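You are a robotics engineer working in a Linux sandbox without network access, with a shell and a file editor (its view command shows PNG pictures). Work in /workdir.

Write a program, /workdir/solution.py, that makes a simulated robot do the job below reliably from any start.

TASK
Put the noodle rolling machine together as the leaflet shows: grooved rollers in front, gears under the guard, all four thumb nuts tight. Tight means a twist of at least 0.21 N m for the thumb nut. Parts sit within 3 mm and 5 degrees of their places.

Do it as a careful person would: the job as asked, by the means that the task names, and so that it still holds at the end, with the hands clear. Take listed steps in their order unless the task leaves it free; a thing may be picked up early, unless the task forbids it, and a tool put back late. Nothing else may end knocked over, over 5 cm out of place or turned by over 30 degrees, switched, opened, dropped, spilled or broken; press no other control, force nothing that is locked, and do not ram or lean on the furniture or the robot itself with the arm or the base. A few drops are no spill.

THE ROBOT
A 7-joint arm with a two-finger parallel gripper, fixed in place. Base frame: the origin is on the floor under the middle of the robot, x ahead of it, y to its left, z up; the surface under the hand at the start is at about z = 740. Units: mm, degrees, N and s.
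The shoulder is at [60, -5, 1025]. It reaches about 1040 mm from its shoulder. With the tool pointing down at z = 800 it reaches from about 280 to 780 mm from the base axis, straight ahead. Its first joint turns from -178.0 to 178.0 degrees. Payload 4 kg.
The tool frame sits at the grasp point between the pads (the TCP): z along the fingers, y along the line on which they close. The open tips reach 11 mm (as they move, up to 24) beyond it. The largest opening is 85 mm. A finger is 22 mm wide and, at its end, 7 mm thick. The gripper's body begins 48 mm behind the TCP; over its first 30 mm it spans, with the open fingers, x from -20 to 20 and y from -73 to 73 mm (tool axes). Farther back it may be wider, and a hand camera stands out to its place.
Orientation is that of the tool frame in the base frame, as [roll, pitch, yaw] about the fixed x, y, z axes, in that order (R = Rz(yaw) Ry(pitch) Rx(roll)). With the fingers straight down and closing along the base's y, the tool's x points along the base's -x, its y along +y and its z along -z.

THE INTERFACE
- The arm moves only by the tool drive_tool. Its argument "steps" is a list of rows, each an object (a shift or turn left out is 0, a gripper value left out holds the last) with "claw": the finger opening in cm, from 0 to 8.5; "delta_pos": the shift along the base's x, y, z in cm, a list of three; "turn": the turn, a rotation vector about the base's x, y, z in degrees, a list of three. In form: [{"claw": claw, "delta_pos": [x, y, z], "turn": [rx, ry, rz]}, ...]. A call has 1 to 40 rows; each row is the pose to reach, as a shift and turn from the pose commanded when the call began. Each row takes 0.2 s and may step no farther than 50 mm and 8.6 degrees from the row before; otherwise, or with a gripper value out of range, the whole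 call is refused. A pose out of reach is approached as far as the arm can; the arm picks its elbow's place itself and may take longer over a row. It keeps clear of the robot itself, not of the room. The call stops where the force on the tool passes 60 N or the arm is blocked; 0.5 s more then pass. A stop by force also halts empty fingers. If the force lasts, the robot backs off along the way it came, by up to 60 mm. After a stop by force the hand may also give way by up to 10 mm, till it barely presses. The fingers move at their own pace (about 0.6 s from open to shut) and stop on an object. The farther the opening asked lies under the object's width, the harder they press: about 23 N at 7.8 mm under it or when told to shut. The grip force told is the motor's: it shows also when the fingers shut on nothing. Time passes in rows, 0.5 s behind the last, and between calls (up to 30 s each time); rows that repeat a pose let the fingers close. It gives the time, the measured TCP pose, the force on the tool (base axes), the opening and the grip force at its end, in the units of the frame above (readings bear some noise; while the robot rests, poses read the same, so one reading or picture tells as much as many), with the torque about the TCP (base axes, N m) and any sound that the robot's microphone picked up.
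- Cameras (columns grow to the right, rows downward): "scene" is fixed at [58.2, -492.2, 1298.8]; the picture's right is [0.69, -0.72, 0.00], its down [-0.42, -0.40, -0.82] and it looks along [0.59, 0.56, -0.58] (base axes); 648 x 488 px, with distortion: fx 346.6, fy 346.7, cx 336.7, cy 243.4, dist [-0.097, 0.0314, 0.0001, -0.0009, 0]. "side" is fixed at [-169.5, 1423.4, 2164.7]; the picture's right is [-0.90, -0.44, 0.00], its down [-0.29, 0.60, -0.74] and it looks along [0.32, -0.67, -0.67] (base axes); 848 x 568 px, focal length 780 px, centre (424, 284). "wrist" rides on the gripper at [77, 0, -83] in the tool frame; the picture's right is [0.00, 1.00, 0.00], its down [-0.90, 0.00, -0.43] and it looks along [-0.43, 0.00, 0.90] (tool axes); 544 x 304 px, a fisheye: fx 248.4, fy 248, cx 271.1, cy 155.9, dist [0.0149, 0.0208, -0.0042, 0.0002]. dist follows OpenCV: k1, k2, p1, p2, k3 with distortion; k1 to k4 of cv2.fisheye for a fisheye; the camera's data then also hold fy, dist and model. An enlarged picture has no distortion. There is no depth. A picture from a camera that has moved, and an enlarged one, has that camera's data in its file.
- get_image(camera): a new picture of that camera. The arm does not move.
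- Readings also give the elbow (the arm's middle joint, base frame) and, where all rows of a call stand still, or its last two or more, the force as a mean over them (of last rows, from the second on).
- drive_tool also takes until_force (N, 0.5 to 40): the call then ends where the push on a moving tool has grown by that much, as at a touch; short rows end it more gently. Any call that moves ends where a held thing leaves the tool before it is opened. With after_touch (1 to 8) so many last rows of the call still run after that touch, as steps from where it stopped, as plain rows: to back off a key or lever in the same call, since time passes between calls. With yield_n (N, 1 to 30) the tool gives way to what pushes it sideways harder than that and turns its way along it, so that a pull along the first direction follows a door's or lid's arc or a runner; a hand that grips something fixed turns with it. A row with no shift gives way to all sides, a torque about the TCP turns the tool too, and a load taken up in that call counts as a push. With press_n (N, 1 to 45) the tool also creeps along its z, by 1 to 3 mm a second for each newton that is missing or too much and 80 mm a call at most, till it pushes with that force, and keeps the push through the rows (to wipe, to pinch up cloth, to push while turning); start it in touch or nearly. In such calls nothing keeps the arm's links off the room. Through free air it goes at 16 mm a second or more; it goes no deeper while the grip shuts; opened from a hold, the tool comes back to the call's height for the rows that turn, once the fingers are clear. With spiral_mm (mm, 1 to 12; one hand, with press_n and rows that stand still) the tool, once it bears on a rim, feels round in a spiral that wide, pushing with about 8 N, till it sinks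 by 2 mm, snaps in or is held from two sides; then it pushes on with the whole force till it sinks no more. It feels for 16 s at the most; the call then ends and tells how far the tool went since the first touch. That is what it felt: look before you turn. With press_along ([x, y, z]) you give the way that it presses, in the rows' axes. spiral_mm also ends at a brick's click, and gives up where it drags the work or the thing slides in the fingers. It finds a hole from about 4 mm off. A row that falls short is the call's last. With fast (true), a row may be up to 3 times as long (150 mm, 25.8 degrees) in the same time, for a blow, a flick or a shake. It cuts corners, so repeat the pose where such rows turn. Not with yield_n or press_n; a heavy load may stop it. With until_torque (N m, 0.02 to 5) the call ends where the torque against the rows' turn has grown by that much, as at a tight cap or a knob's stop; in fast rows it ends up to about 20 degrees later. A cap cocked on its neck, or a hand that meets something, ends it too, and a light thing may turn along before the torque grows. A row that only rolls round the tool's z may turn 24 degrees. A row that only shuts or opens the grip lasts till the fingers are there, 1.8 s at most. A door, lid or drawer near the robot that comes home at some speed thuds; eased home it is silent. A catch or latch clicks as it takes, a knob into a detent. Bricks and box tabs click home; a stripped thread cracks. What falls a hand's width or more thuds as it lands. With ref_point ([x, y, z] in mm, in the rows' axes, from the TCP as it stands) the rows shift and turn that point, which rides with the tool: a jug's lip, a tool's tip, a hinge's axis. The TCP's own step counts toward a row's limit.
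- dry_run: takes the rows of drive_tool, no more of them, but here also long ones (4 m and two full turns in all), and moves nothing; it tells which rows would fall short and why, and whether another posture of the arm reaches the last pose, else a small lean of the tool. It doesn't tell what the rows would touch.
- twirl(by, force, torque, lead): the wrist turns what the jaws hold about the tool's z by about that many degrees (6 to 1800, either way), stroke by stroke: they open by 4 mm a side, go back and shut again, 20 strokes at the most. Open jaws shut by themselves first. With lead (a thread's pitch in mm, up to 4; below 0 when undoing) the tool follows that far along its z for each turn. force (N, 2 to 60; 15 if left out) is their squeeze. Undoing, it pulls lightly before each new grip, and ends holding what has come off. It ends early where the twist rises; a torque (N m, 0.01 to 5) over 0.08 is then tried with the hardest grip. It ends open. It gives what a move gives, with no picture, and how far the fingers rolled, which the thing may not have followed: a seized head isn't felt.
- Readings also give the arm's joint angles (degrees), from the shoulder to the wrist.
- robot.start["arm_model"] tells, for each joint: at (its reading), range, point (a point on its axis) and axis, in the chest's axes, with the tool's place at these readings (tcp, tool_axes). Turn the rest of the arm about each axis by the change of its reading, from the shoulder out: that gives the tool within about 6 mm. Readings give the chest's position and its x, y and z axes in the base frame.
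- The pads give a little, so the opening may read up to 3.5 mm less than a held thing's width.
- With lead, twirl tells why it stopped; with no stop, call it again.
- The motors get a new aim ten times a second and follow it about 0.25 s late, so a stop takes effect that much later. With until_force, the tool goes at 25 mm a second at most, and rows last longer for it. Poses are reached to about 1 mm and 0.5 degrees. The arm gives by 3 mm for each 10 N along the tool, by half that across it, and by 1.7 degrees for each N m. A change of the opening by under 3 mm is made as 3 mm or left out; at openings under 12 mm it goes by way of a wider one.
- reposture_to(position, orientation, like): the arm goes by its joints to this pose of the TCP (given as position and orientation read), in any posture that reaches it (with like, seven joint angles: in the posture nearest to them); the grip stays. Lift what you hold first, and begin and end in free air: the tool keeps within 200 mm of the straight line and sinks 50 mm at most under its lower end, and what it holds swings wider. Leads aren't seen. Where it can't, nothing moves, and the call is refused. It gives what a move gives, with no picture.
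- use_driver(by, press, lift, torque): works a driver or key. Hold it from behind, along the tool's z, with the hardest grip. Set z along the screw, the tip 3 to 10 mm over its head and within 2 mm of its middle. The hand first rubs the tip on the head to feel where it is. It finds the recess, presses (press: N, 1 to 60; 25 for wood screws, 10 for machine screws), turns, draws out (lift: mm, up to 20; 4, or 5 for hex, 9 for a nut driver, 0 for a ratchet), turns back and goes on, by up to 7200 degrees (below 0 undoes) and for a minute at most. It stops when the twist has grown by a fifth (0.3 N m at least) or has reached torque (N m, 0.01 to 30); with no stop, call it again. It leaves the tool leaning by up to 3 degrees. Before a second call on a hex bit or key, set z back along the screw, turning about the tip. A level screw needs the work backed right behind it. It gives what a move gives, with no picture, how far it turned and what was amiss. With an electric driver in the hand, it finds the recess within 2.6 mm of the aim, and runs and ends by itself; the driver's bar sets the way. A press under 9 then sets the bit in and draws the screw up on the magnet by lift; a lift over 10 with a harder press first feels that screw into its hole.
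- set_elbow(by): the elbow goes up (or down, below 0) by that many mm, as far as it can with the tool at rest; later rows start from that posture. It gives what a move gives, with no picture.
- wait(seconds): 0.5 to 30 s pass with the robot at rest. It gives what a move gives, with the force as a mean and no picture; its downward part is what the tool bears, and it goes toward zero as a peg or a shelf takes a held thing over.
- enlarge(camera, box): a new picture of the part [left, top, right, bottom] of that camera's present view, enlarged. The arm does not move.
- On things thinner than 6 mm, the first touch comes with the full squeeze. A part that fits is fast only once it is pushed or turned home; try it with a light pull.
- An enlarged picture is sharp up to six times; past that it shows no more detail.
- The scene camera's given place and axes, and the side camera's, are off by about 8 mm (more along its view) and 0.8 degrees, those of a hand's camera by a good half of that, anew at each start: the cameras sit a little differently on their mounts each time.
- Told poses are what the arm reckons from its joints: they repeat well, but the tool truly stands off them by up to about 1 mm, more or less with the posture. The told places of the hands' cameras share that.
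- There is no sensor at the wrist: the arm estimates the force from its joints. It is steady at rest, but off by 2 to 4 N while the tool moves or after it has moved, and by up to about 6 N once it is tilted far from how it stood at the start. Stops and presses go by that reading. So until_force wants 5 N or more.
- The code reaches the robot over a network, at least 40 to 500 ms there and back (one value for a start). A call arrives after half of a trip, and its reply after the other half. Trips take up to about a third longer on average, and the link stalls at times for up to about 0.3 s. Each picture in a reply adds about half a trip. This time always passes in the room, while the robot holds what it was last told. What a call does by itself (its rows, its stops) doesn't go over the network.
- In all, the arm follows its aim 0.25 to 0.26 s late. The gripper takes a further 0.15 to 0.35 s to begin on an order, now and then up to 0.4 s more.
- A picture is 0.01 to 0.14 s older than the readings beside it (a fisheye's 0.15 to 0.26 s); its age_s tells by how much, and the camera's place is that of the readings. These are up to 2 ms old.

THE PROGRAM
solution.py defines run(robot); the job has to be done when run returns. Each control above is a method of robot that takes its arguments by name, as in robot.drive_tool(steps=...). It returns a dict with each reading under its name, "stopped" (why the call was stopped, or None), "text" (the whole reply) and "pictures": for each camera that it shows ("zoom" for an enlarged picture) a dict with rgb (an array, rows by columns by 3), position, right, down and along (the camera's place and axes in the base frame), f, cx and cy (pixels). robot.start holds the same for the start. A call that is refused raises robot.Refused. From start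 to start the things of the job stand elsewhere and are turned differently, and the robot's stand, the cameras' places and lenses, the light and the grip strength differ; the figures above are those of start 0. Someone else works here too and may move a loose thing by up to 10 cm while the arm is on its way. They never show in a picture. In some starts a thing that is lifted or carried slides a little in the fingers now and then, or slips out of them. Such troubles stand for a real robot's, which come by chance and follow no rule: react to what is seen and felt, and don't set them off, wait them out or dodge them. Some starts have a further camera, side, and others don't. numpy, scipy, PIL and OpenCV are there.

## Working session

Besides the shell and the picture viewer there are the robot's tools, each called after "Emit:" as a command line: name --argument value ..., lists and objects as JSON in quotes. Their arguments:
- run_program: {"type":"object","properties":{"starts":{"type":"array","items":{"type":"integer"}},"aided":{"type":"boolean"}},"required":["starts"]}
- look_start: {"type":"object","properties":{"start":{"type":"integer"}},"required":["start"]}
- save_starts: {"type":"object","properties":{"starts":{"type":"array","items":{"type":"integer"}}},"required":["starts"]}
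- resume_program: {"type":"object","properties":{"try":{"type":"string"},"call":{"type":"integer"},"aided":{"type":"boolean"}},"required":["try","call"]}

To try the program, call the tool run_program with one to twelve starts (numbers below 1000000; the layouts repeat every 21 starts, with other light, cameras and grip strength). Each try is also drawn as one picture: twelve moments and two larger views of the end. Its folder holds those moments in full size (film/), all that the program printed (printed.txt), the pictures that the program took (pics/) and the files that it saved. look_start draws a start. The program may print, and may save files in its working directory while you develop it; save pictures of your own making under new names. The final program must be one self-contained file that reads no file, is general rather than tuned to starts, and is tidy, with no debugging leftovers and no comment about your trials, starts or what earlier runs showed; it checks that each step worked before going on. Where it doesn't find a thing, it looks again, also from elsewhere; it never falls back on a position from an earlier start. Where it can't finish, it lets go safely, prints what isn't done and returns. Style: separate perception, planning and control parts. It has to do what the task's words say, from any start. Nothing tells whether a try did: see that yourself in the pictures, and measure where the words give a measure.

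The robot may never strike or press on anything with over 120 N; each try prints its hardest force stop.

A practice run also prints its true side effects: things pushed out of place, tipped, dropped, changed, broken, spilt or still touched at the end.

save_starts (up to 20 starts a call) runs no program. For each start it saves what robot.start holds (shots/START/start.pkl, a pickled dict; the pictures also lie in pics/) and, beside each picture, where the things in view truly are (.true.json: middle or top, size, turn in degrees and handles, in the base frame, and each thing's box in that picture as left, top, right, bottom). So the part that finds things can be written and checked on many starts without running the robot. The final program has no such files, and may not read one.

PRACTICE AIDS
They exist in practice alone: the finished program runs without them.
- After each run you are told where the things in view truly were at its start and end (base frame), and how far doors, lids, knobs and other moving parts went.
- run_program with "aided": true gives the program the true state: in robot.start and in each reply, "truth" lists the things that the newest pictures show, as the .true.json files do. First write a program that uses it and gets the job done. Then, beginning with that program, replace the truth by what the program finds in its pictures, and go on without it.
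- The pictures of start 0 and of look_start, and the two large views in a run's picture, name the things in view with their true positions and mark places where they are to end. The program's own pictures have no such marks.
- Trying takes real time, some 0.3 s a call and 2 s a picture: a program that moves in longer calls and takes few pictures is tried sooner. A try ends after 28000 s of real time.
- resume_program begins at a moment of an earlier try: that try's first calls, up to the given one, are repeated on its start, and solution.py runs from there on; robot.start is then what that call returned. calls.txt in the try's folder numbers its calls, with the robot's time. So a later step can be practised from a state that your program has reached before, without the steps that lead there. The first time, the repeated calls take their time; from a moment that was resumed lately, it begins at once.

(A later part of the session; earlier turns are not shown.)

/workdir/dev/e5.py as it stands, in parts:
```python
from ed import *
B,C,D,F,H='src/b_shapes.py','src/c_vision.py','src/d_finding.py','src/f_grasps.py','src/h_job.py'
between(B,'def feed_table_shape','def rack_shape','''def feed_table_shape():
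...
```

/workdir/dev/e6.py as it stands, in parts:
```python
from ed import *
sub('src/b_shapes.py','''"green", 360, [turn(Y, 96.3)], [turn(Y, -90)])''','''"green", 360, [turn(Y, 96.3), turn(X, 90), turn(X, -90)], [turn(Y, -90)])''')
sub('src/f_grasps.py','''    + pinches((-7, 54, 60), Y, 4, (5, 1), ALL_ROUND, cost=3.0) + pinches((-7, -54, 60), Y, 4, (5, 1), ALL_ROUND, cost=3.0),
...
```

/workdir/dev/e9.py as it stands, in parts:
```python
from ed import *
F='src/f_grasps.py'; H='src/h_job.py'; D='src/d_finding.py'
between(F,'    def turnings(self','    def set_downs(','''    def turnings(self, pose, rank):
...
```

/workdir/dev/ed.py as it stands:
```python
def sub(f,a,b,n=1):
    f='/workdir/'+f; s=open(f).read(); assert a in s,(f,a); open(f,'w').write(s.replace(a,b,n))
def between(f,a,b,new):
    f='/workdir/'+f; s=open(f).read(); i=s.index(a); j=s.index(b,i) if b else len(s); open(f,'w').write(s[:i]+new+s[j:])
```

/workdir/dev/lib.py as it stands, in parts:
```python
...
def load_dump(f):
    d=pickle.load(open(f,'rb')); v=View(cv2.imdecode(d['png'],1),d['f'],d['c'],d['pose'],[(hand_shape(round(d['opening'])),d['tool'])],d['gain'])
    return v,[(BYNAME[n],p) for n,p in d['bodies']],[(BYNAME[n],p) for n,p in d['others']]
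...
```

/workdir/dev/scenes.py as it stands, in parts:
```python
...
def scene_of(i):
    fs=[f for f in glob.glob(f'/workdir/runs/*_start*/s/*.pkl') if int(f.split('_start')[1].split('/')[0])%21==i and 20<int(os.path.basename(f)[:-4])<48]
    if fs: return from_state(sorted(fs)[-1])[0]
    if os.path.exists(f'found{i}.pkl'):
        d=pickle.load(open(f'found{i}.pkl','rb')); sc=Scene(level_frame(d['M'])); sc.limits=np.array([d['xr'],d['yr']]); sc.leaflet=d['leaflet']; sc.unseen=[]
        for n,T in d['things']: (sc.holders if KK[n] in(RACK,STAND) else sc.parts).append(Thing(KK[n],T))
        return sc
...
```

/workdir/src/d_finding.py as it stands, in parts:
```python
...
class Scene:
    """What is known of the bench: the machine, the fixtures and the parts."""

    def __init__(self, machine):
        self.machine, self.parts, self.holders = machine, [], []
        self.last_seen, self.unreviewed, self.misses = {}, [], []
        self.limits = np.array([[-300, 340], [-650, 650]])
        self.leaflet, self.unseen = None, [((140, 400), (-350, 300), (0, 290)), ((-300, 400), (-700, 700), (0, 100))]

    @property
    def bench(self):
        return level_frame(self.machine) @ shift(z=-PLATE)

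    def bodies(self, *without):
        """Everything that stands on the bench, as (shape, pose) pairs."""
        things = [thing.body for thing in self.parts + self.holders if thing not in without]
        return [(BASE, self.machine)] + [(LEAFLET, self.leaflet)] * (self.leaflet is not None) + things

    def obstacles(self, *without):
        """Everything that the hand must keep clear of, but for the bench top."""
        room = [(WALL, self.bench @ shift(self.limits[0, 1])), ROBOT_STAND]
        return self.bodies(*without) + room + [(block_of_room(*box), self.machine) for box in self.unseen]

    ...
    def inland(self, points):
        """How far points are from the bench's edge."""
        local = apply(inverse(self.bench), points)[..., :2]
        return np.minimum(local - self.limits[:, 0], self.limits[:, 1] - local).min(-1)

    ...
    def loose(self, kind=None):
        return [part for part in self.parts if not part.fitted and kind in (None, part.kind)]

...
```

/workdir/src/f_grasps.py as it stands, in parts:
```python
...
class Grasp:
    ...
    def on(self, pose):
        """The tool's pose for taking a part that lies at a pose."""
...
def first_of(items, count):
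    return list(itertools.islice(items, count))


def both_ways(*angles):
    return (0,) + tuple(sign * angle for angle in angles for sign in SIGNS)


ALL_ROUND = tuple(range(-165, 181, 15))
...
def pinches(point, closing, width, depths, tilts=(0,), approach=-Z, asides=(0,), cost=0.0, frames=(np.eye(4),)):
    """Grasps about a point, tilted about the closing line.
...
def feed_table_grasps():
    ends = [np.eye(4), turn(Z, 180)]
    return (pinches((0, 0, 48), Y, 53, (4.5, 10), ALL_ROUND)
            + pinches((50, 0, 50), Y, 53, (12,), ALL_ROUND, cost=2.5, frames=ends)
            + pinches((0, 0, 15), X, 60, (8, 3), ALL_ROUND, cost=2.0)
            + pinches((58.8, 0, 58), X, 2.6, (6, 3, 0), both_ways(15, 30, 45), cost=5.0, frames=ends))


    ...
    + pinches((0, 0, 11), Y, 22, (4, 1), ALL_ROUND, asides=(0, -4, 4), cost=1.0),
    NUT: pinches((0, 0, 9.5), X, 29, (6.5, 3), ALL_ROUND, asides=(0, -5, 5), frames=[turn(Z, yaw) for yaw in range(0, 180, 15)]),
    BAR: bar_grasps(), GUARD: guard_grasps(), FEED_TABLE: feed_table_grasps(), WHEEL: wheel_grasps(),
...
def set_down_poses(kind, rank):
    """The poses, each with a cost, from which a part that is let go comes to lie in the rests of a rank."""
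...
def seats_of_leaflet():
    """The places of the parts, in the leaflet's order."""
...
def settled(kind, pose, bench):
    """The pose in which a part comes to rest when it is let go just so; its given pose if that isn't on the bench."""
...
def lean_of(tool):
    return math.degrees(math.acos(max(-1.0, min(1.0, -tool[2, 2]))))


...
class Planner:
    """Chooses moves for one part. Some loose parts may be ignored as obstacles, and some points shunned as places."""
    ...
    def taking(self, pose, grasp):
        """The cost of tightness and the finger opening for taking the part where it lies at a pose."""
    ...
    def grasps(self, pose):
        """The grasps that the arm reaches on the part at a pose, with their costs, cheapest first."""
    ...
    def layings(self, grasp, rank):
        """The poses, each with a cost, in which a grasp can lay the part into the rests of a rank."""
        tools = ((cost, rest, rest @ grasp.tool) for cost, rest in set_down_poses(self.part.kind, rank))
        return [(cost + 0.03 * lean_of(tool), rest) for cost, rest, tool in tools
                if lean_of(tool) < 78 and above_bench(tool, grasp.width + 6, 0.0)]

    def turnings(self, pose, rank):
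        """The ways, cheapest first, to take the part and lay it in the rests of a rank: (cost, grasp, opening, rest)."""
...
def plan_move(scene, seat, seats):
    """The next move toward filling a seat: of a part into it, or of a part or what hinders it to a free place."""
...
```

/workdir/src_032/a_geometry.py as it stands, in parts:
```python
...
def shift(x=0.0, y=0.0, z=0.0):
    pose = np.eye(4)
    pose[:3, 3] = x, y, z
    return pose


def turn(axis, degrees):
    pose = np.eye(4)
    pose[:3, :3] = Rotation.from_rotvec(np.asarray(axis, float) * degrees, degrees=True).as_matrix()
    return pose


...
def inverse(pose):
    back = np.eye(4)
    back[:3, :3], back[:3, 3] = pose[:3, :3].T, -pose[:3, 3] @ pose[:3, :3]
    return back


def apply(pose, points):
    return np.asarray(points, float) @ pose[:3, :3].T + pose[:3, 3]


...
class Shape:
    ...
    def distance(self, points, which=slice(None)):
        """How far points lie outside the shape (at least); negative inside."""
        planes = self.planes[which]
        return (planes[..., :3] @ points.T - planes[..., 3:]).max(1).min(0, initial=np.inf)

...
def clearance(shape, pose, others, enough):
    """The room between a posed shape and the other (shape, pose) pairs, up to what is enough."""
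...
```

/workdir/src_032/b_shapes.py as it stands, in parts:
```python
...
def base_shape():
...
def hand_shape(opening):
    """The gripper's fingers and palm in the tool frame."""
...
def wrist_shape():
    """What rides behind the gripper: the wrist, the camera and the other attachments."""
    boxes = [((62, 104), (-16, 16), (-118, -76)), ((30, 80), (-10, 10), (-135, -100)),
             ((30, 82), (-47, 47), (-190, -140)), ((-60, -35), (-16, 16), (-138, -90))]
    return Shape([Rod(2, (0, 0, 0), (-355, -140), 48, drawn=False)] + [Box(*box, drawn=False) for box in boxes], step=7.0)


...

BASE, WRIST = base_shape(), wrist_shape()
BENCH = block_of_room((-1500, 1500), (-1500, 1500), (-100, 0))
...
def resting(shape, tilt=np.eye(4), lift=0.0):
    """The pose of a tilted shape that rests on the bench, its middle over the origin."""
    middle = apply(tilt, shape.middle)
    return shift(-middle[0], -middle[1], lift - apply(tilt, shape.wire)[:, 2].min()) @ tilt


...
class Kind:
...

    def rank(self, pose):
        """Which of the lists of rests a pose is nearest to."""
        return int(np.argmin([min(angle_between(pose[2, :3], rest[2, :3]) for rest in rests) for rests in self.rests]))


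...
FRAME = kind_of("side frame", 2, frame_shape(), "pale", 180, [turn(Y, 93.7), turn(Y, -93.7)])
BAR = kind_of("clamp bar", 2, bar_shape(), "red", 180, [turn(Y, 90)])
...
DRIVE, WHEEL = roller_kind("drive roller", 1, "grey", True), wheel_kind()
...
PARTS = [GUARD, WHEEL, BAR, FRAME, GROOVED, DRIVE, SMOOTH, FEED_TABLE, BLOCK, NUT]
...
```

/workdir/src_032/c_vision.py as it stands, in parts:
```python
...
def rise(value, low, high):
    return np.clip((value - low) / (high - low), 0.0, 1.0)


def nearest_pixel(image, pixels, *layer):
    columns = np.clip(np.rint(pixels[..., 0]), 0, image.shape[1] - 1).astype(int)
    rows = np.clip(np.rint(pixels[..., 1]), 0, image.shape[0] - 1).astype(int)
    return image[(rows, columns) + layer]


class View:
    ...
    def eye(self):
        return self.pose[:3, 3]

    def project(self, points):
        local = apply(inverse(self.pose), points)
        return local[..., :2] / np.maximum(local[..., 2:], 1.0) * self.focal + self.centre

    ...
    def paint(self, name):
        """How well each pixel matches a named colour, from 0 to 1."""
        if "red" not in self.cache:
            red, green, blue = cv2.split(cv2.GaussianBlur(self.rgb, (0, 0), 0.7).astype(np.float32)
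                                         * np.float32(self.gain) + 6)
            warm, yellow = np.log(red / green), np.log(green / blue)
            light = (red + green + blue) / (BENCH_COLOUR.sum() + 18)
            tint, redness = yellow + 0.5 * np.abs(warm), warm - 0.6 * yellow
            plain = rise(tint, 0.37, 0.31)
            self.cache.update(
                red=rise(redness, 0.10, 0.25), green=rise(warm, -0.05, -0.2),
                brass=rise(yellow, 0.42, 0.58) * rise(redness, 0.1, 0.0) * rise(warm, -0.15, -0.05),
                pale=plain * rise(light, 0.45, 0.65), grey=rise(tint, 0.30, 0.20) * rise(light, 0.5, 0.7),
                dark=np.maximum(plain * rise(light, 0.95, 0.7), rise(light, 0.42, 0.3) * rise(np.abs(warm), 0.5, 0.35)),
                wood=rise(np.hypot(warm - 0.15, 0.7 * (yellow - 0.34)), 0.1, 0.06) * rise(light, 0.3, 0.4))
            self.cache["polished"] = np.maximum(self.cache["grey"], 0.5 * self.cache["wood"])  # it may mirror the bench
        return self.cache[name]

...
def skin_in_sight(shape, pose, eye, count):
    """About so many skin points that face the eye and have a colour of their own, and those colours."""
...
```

View /workdir/pics/a.png

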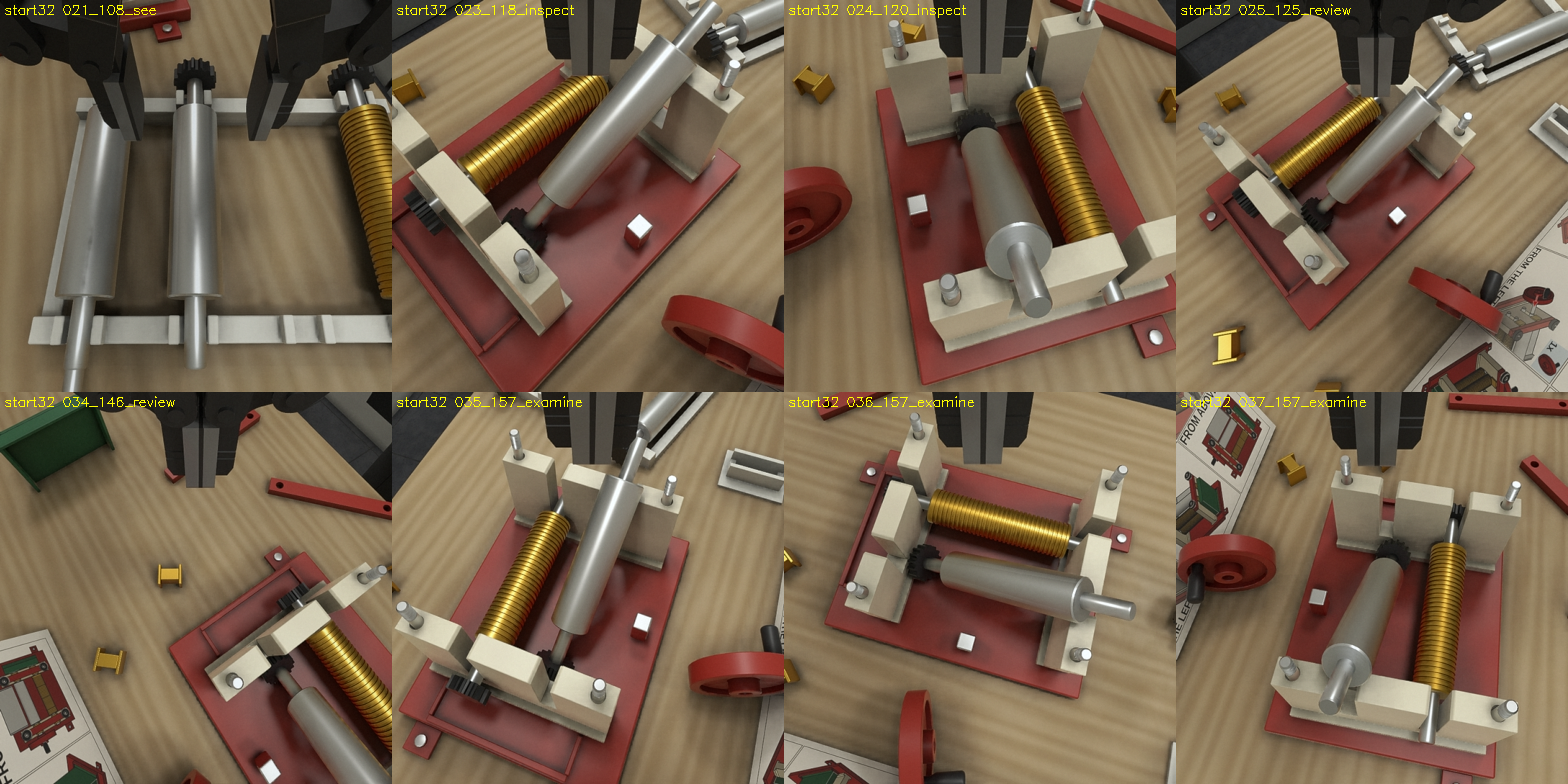

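```bash
cd /workdir/dev; cat > e10.py <<'E'
from ed import *
F='src/f_grasps.py'; H='src/h_job.py'; D='src/d_finding.py'; B='src/b_shapes.py'; C='src/c_vision.py'
between(B,"    @property\n    def leaning","    def rank(",'''    @functools.cached_property
    def leaning(self):
        """The rests, and poses tilted from them as when the thing leans on something, without those that look alike."""
        tilts = [np.eye(4)] + [turn(axis, angle) for axis in (X, -X, Y, -Y) for angle in (22, 43)]
        poses = []
        for rest, tilt in itertools.product((rest for rests in self.rests for rest in rests[::1 + len(rests) // 4]), tilts):
            pose = resting(self.shape, tilt @ rest)
            turned = [apply(inverse(old) @ turn(Z, yaw) @ pose, self.shape.sketch) for old in poses for yaw in (0, 90, 180, 270)]
            if all(self.shape.distance(points).max() > 2 for points in turned):
                poses.append(pose)
        return poses

''')
sub(F,"ALL_ROUND, asides=(0, -5, 5), frames=[turn(Z, yaw) for yaw in range(0, 180, 15)]),","ALL_ROUND, asides=both_ways(5, 9), frames=[turn(Z, yaw) for yaw in range(0, 180, 15)]),")
sub(F,'''    return (pinches((0, 0, 48), Y, 53, (4.5, 10), ALL_ROUND)
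''','''    middle = pinches((0, 0, 48), Y, 53, (4.5, 10), ALL_ROUND)
    for grasp in middle:  # seen end on, the table can't be measured in the fingers
        grasp.cost += 2.0 * (apply(grasp.tool, CAMERA_PLACE)[2] < 80)
    return (middle
''')
sub(B,"BASE, WRIST = base_shape(), wrist_shape()","BASE, WRIST, CAMERA_PLACE = base_shape(), wrist_shape(), (77, 0, -83)")
E
python e10.py; cat > t_c.py <<'E'
from scenes import *
print([(k.name,len(k.leaning)) for k in PARTS])
for n in ('068','071'):
    v,B,O=load_dump(glob.glob(f'/workdir/runs/033_start33/d/{n}*')[0]); sh,T=B[0]
    P,names=skin_in_sight(sh,T,v.eye,150); px=v.project(P); c=nearest_pixel(v.rgb,px); print(v.gain,c[nearest_pixel(v.paint('brass'),px)<0.5][::12].tolist())
E
OMP_NUM_THREADS=1 python t_c.py; OMP_NUM_THREADS=1 timeout 500 python t_rev.py 033_start32:125 033_start32:157
```

```text
[('gear guard', 45), ('hand wheel', 61), ('clamp bar', 9), ('side frame', 14), ('grooved roller', 5), ('drive roller', 5), ('smooth roller', 5), ('feed table', 19), ('bearing block', 12), ('thumb nut', 9)]
[1.19 1.21 1.19] [[255, 255, 225], [255, 255, 169], [255, 255, 191], [252, 253, 197], [255, 255, 180]]
[1.19 1.21 1.19] [[236, 235, 155], [234, 234, 154], [236, 237, 167], [235, 234, 160], [234, 233, 157]]
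033_start32:125 review 0 8 s [] perched [(0.92, 1), (0.92, 0), (0.91, 0), (0.77, 0), (0.76, 0)] again [] [('smooth roller', array([577., 170., 826.]), array([-0.61, -0.18,  0.77]))]
033_start32:157 examine 0 0 s [] perched [] again [] []
```

```bash
cd /workdir/dev; cat > e11.py <<'E'
from ed import *
C='src/c_vision.py'
sub(C,'''            plain = rise(tint, 0.37, 0.31)
''','''            plain, glare = rise(tint, 0.37, 0.31), rise(self.rgb[..., 1].astype(np.float32), 205, 235) * rise(warm, 0.12, 0.05)
''')
sub(C,"brass=rise(yellow, 0.42, 0.58) * rise(redness, 0.1, 0.0) * rise(warm, -0.15, -0.05),","brass=rise(yellow + 0.3 * glare, 0.42, 0.58) * rise(redness, 0.1, 0.0) * rise(warm, -0.15, -0.05),")
E
python e11.py; cat > t_all.py <<'E'
from t_15 import *
def chain(sc,seats,seat,part):
    out=''
    for k in range(6):
        t0=time.time(); m=plan_move(sc,seat,seats)
        if m is None: return out+' NONE!!'
        out+=f' [{"" if m.part is part else m.part.kind.name+" "}w{m.grasp.width:.0f} sk{m.grasp.skew:.0f} {lean_of(m.grasp.on(m.part.pose)):.0f}/{lean_of(m.goal@m.grasp.tool):.0f} {time.time()-t0:.0f}s]'
        if m.seat: return out
        m.part.pose=settled(m.part.kind,m.goal,sc.bench); m.part.perched=False
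    return out+' LOOP!!'
if __name__=='__main__':
  rng=np.random.default_rng(int(sys.argv[2]))
  for kind in PARTS:
    if kind.name.split()[-1] not in sys.argv[3:] and sys.argv[3:]: continue
    for rank,rests in enumerate(kind.rests):
      for rest in rests[::1+len(rests)//4]:
        if rank==0 and kind is not WHEEL: continue
        sc=scene_of(int(sys.argv[1])); seats=seats_of_leaflet(); k=max(i for i,s in enumerate(seats) if s.kind is kind)
        for s in seats[:k]:
            p=sc.loose(s.kind)[0]; p.pose=sc.machine@s.pose; p.fitted=True; s.part=p
        part=sc.loose(kind)[0]
        for _ in range(200):
            xy=rng.uniform((-190,-330),(120,300)); part.pose=sc.bench@shift(*xy)@turn(Z,rng.uniform(0,360))@rest
            if clearance(*part.body,sc.obstacles(part),8)>=8 and sc.inland(part.middle)>kind.shape.radius*0.5: break
        print(kind.name,rank,xy.round(),chain(sc,seats,seats[k],part),flush=True)
E
export OMP_NUM_THREADS=1; python t_c.py | tail -2; (timeout 550 python t_all.py 12 0 > o1.txt &  timeout 550 python t_all.py 8 1 > o2.txt; wait); cat o1.txt; echo; cat o2.txt
```

```text
[1.19 1.21 1.19] [[255, 255, 225]]
[1.19 1.21 1.19] [[237, 237, 197]]
gear guard 1 [  76. -309.]  [w4 sk0 36/60 1s] [w19 sk0 0/6 0s]
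gear guard 1 [-151.   92.]  [w19 sk0 55/35 0s] [w19 sk0 0/6 0s]
gear guard 1 [  86. -187.]  [w4 sk0 45/45 0s] [w19 sk0 40/50 0s] [w19 sk0 0/6 0s]
gear guard 2 [ -86. -235.]  [w4 sk0 45/45 1s] [w19 sk0 40/50 0s] [w19 sk0 0/6 0s]
hand wheel 0 [  57. -185.]  [w16 sk0 25/5 0s]
hand wheel 0 [ -65. -205.]  [w16 sk0 0/0 0s]
hand wheel 0 [-128.  264.]  [w16 sk0 0/0 0s]
hand wheel 1 [-157.   66.]  [w14 sk0 38/61 1s] [w16 sk0 0/0 0s]
hand wheel 1 [-53. 271.]  [w14 sk0 19/61 1s] [w16 sk0 0/0 0s]
hand wheel 1 [  99. -258.]  [w14 sk0 20/61 0s] [w16 sk0 0/0 0s]
hand wheel 2 [-177.  131.]  [w24 sk0 22/71 3s] [w16 sk0 0/0 0s]
clamp bar 1 [-172.  -90.]  [w12 sk0 15/15 1s] [w12 sk0 0/0 1s] [w12 sk0 0/0 1s] [w12 sk0 0/0 1s] [w12 sk0 0/0 1s] [w12 sk0 0/0 1s] LOOP!!
side frame 1 [-155.  -74.]  [w46 sk-42 4/4 2s] [w46 sk0 4/4 2s] [w46 sk0 4/4 2s] [w46 sk0 4/4 2s] [w46 sk0 4/4 2s] [w46 sk0 4/4 2s] LOOP!!
side frame 1 [  42. -275.]  [w46 sk0 19/75 0s] [w18 sk0 0/0 0s]
grooved roller 1 [-167.   17.]  [w32 sk0 12/0 0s]
drive roller 1 [-164.   37.]  [w32 sk0 12/0 0s]
smooth roller 1 [ 111. -285.]  [w32 sk0 0/0 0s]
feed table 1 [ -43. -248.]  [w60 sk0 16/60 1s] [w53 sk0 30/30 0s]
feed table 1 [-60. 276.]  [w60 sk0 17/60 0s] [w53 sk0 30/30 0s]
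feed table 2 [ 105. -311.]  [w60 sk0 0/0 2s] [w60 sk0 45/58 4s] [w60 sk0 16/60 1s] [w53 sk0 30/30 0s]
bearing block 1 [-181.   90.]  [w25 sk0 30/40 1s] [w25 sk0 0/0 0s]
bearing block 2 [-114.  127.]  [w22 sk0 30/40 2s] [w25 sk0 0/0 0s]
thumb nut 1 [-144. -275.]  [w29 sk0 15/66 1s] [w29 sk0 0/0 0s]
thumb nut 2 [-142. -188.]  [w29 sk0 60/30 1s] [w29 sk0 15/75 0s]

gear guard 1 [ -49. -246.]  [w4 sk0 21/75 1s] [w19 sk0 0/6 0s]
gear guard 1 [-127. -165.]  [w4 sk0 45/45 1s] [w19 sk0 40/50 0s] [w19 sk0 0/6 0s]
gear guard 1 [108. 127.]  NONE!!
gear guard 2 [-104. -229.]  [w4 sk0 30/60 1s] [w19 sk0 40/50 0s] [w19 sk0 0/6 0s]
hand wheel 0 [ -30. -257.]  [w16 sk0 25/5 0s]
hand wheel 0 [-178.    3.]  [w16 sk0 0/0 0s]
hand wheel 0 [-171.   74.]  [w16 sk0 0/0 0s]
hand wheel 1 [  54. -209.]  [w14 sk0 20/69 1s] [w16 sk0 0/0 0s]
hand wheel 1 [-131. -279.]  [w14 sk0 26/61 1s] [w16 sk0 0/0 0s]
hand wheel 1 [-105. -326.]  [w14 sk0 38/61 1s] [w16 sk0 0/0 0s]
hand wheel 2 [ 109. -235.]  [w24 sk0 4/73 3s] [w16 sk0 0/0 0s]
clamp bar 1 [-182.   94.]  [w12 sk0 0/0 1s] [w12 sk0 0/0 1s] [w12 sk0 0/0 1s] [w12 sk0 0/0 1s] [w12 sk0 0/0 1s] [w12 sk0 0/0 1s] LOOP!!
side frame 1 [-21.  50.]  [w46 sk0 19/75 0s] [w18 sk0 10/10 0s]
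side frame 1 [  19. -291.]  [w46 sk0 19/75 0s] [w18 sk0 10/10 0s]
grooved roller 1 [-128.   78.]  [w32 sk0 12/12 1s]
drive roller 1 [ -25. -292.]  [w32 sk0 0/0 0s]
smooth roller 1 [  27. -294.]  [w32 sk0 0/0 0s]
feed table 1 [  75. -235.]  [w60 sk0 16/60 0s] [w53 sk0 30/30 0s]
feed table 1 [ -55. -217.]  [w60 sk0 2/1 4s] [w60 sk0 16/60 1s] [w53 sk0 30/30 0s]
feed table 2 [  48. -277.]  [w60 sk0 45/58 4s] [w60 sk0 16/60 1s] [w53 sk0 30/30 0s]
bearing block 1 [-15. 136.]  [w25 sk42 45/25 4s] [w25 sk0 0/0 0s]
bearing block 2 [-117.  -26.]  [w22 sk0 15/55 3s] [w25 sk0 0/0 0s]
thumb nut 1 [-127. -272.]  [w29 sk0 30/60 0s]
thumb nut 2 [ 99. 167.]  [w29 sk0 15/15 11s] [w29 sk0 60/30 1s] [w29 sk0 30/60 0s]
```

```bash
cd /workdir/dev; cat > t_d.py <<'E'
from t_all import *
def setup(lay,kind,rest,xy,yaw):
    sc=scene_of(lay); seats=seats_of_leaflet(); k=max(i for i,s in enumerate(seats) if s.kind is kind)
    for s in seats[:k]:
        p=sc.loose(s.kind)[0]; p.pose=sc.machine@s.pose; p.fitted=True; s.part=p
    part=sc.loose(kind)[0]; part.pose=sc.bench@shift(*xy)@turn(Z,yaw)@rest
    return sc,seats,seats[k],part
if __name__=='__main__':
    sc,seats,seat,part=setup(12,BAR,BAR.rests[1][0],(-172,-90),30)
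    P=Planner(sc,part)
    print([(round(c,1),g.width,round(lean_of(part.pose@g.tool)),len(P.layings(g,0))) for c,g in P.grasps(part.pose)][:10])
    g=P.grasps(part.pose)[0][1]
    for c,rest in set_down_poses(BAR,0):
        tool=rest@g.tool
        if lean_of(tool)<78: print(c,lean_of(tool),[(shape.sketch @ tool[2, :3]).min() + tool[2, 3] for shape in (hand_shape(round(g.width+6)), WRIST)])
    sc,seats,seat,part=setup(12,FRAME,FRAME.rests[1][0],(-155,-74),30)
    for k in range(2):
        m=plan_move(sc,seat,seats); say(sc,m); part.pose=m.goal
    P=Planner(sc,part); T=first_of(P.turnings(part.pose,0),64); print([(round(c,1),g.width,round(lean_of(part.pose@g.tool)),round(lean_of(r@g.tool))) for c,g,o,r in T])
    print([(round(c,1),g.width,round(lean_of(part.pose@g.tool)),len(P.layings(g,0)),P.taking(part.pose,g)[1]) for c,g in P.grasps(part.pose) if P.layings(g,0)])
    cv2.imwrite('/workdir/pics/a.png',top(sc,s=0.6))
E
OMP_NUM_THREADS=1 python t_d.py
```

```text
[(np.float64(7.2), 12, 15, 0), (7.5, 12, 30, 0), (np.float64(7.7), 12, 15, 0), (np.float64(8.0), 12, 15, 0), (8.2, 12, 45, 0), (np.float64(8.4), 12, 15, 0), (8.5, 12, 45, 0), (8.5, 12, 30, 0), (8.5, 12, 30, 0), (8.7, 12, 15, 0)]
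1.0 44.124983587979294 [np.float64(-3.8717800921094394), np.float64(50.68797101281656)]
1.0 44.124983587979294 [np.float64(-3.8717800921094323), np.float64(50.687971012816575)]
1.0 44.124983587979294 [np.float64(-3.8717800921094323), np.float64(50.68797101281656)]
1.0 44.12498358797929 [np.float64(-3.8717800921094323), np.float64(50.687971012816575)]
('side frame', array([-155.  ,  -74.  ,   12.39]), array([ 265.19, -366.88,   15.42]), 46.4, 4, 4, array([-1.  ,  0.  , -0.06]), 0)
('side frame', array([ 224.61, -390.39,   12.39]), array([ 265.19, -366.88,   15.42]), 46.4, 4, 4, array([-1.  ,  0.  , -0.06]), 0)
[]
[(3.9, 46.4, 19, 1, None), (4.2, 46.4, 19, 1, None), (4.7, 46.4, 34, 1, None), (4.7, 46.4, 34, 1, None), (4.9, 46.4, 34, 1, None), (4.9, 46.4, 34, 1, None), (np.float64(5.5), 46.4, 49, 1, None), (np.float64(5.8), 46.4, 49, 1, None), (np.float64(7.1), 46.4, 64, 1, None)]
```

```bash
cd /workdir; ls; wc -l src/*.py; ls runs | tail -12
```

```text
dev
pics
runs
shots
solution.py
src
src_024
src_026
src_027
src_032
start0
   263 src/a_geometry.py
   230 src/b_shapes.py
   285 src/c_vision.py
   317 src/d_finding.py
   170 src/e_reach.py
   450 src/f_grasps.py
   161 src/g_arm.py
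   537 src/h_job.py
  2413 total
032_start15
032_start3
032_start7
032_start8
032_start9
033_start15
033_start23
033_start26
033_start32
033_start33
033_start34
033_start8
```

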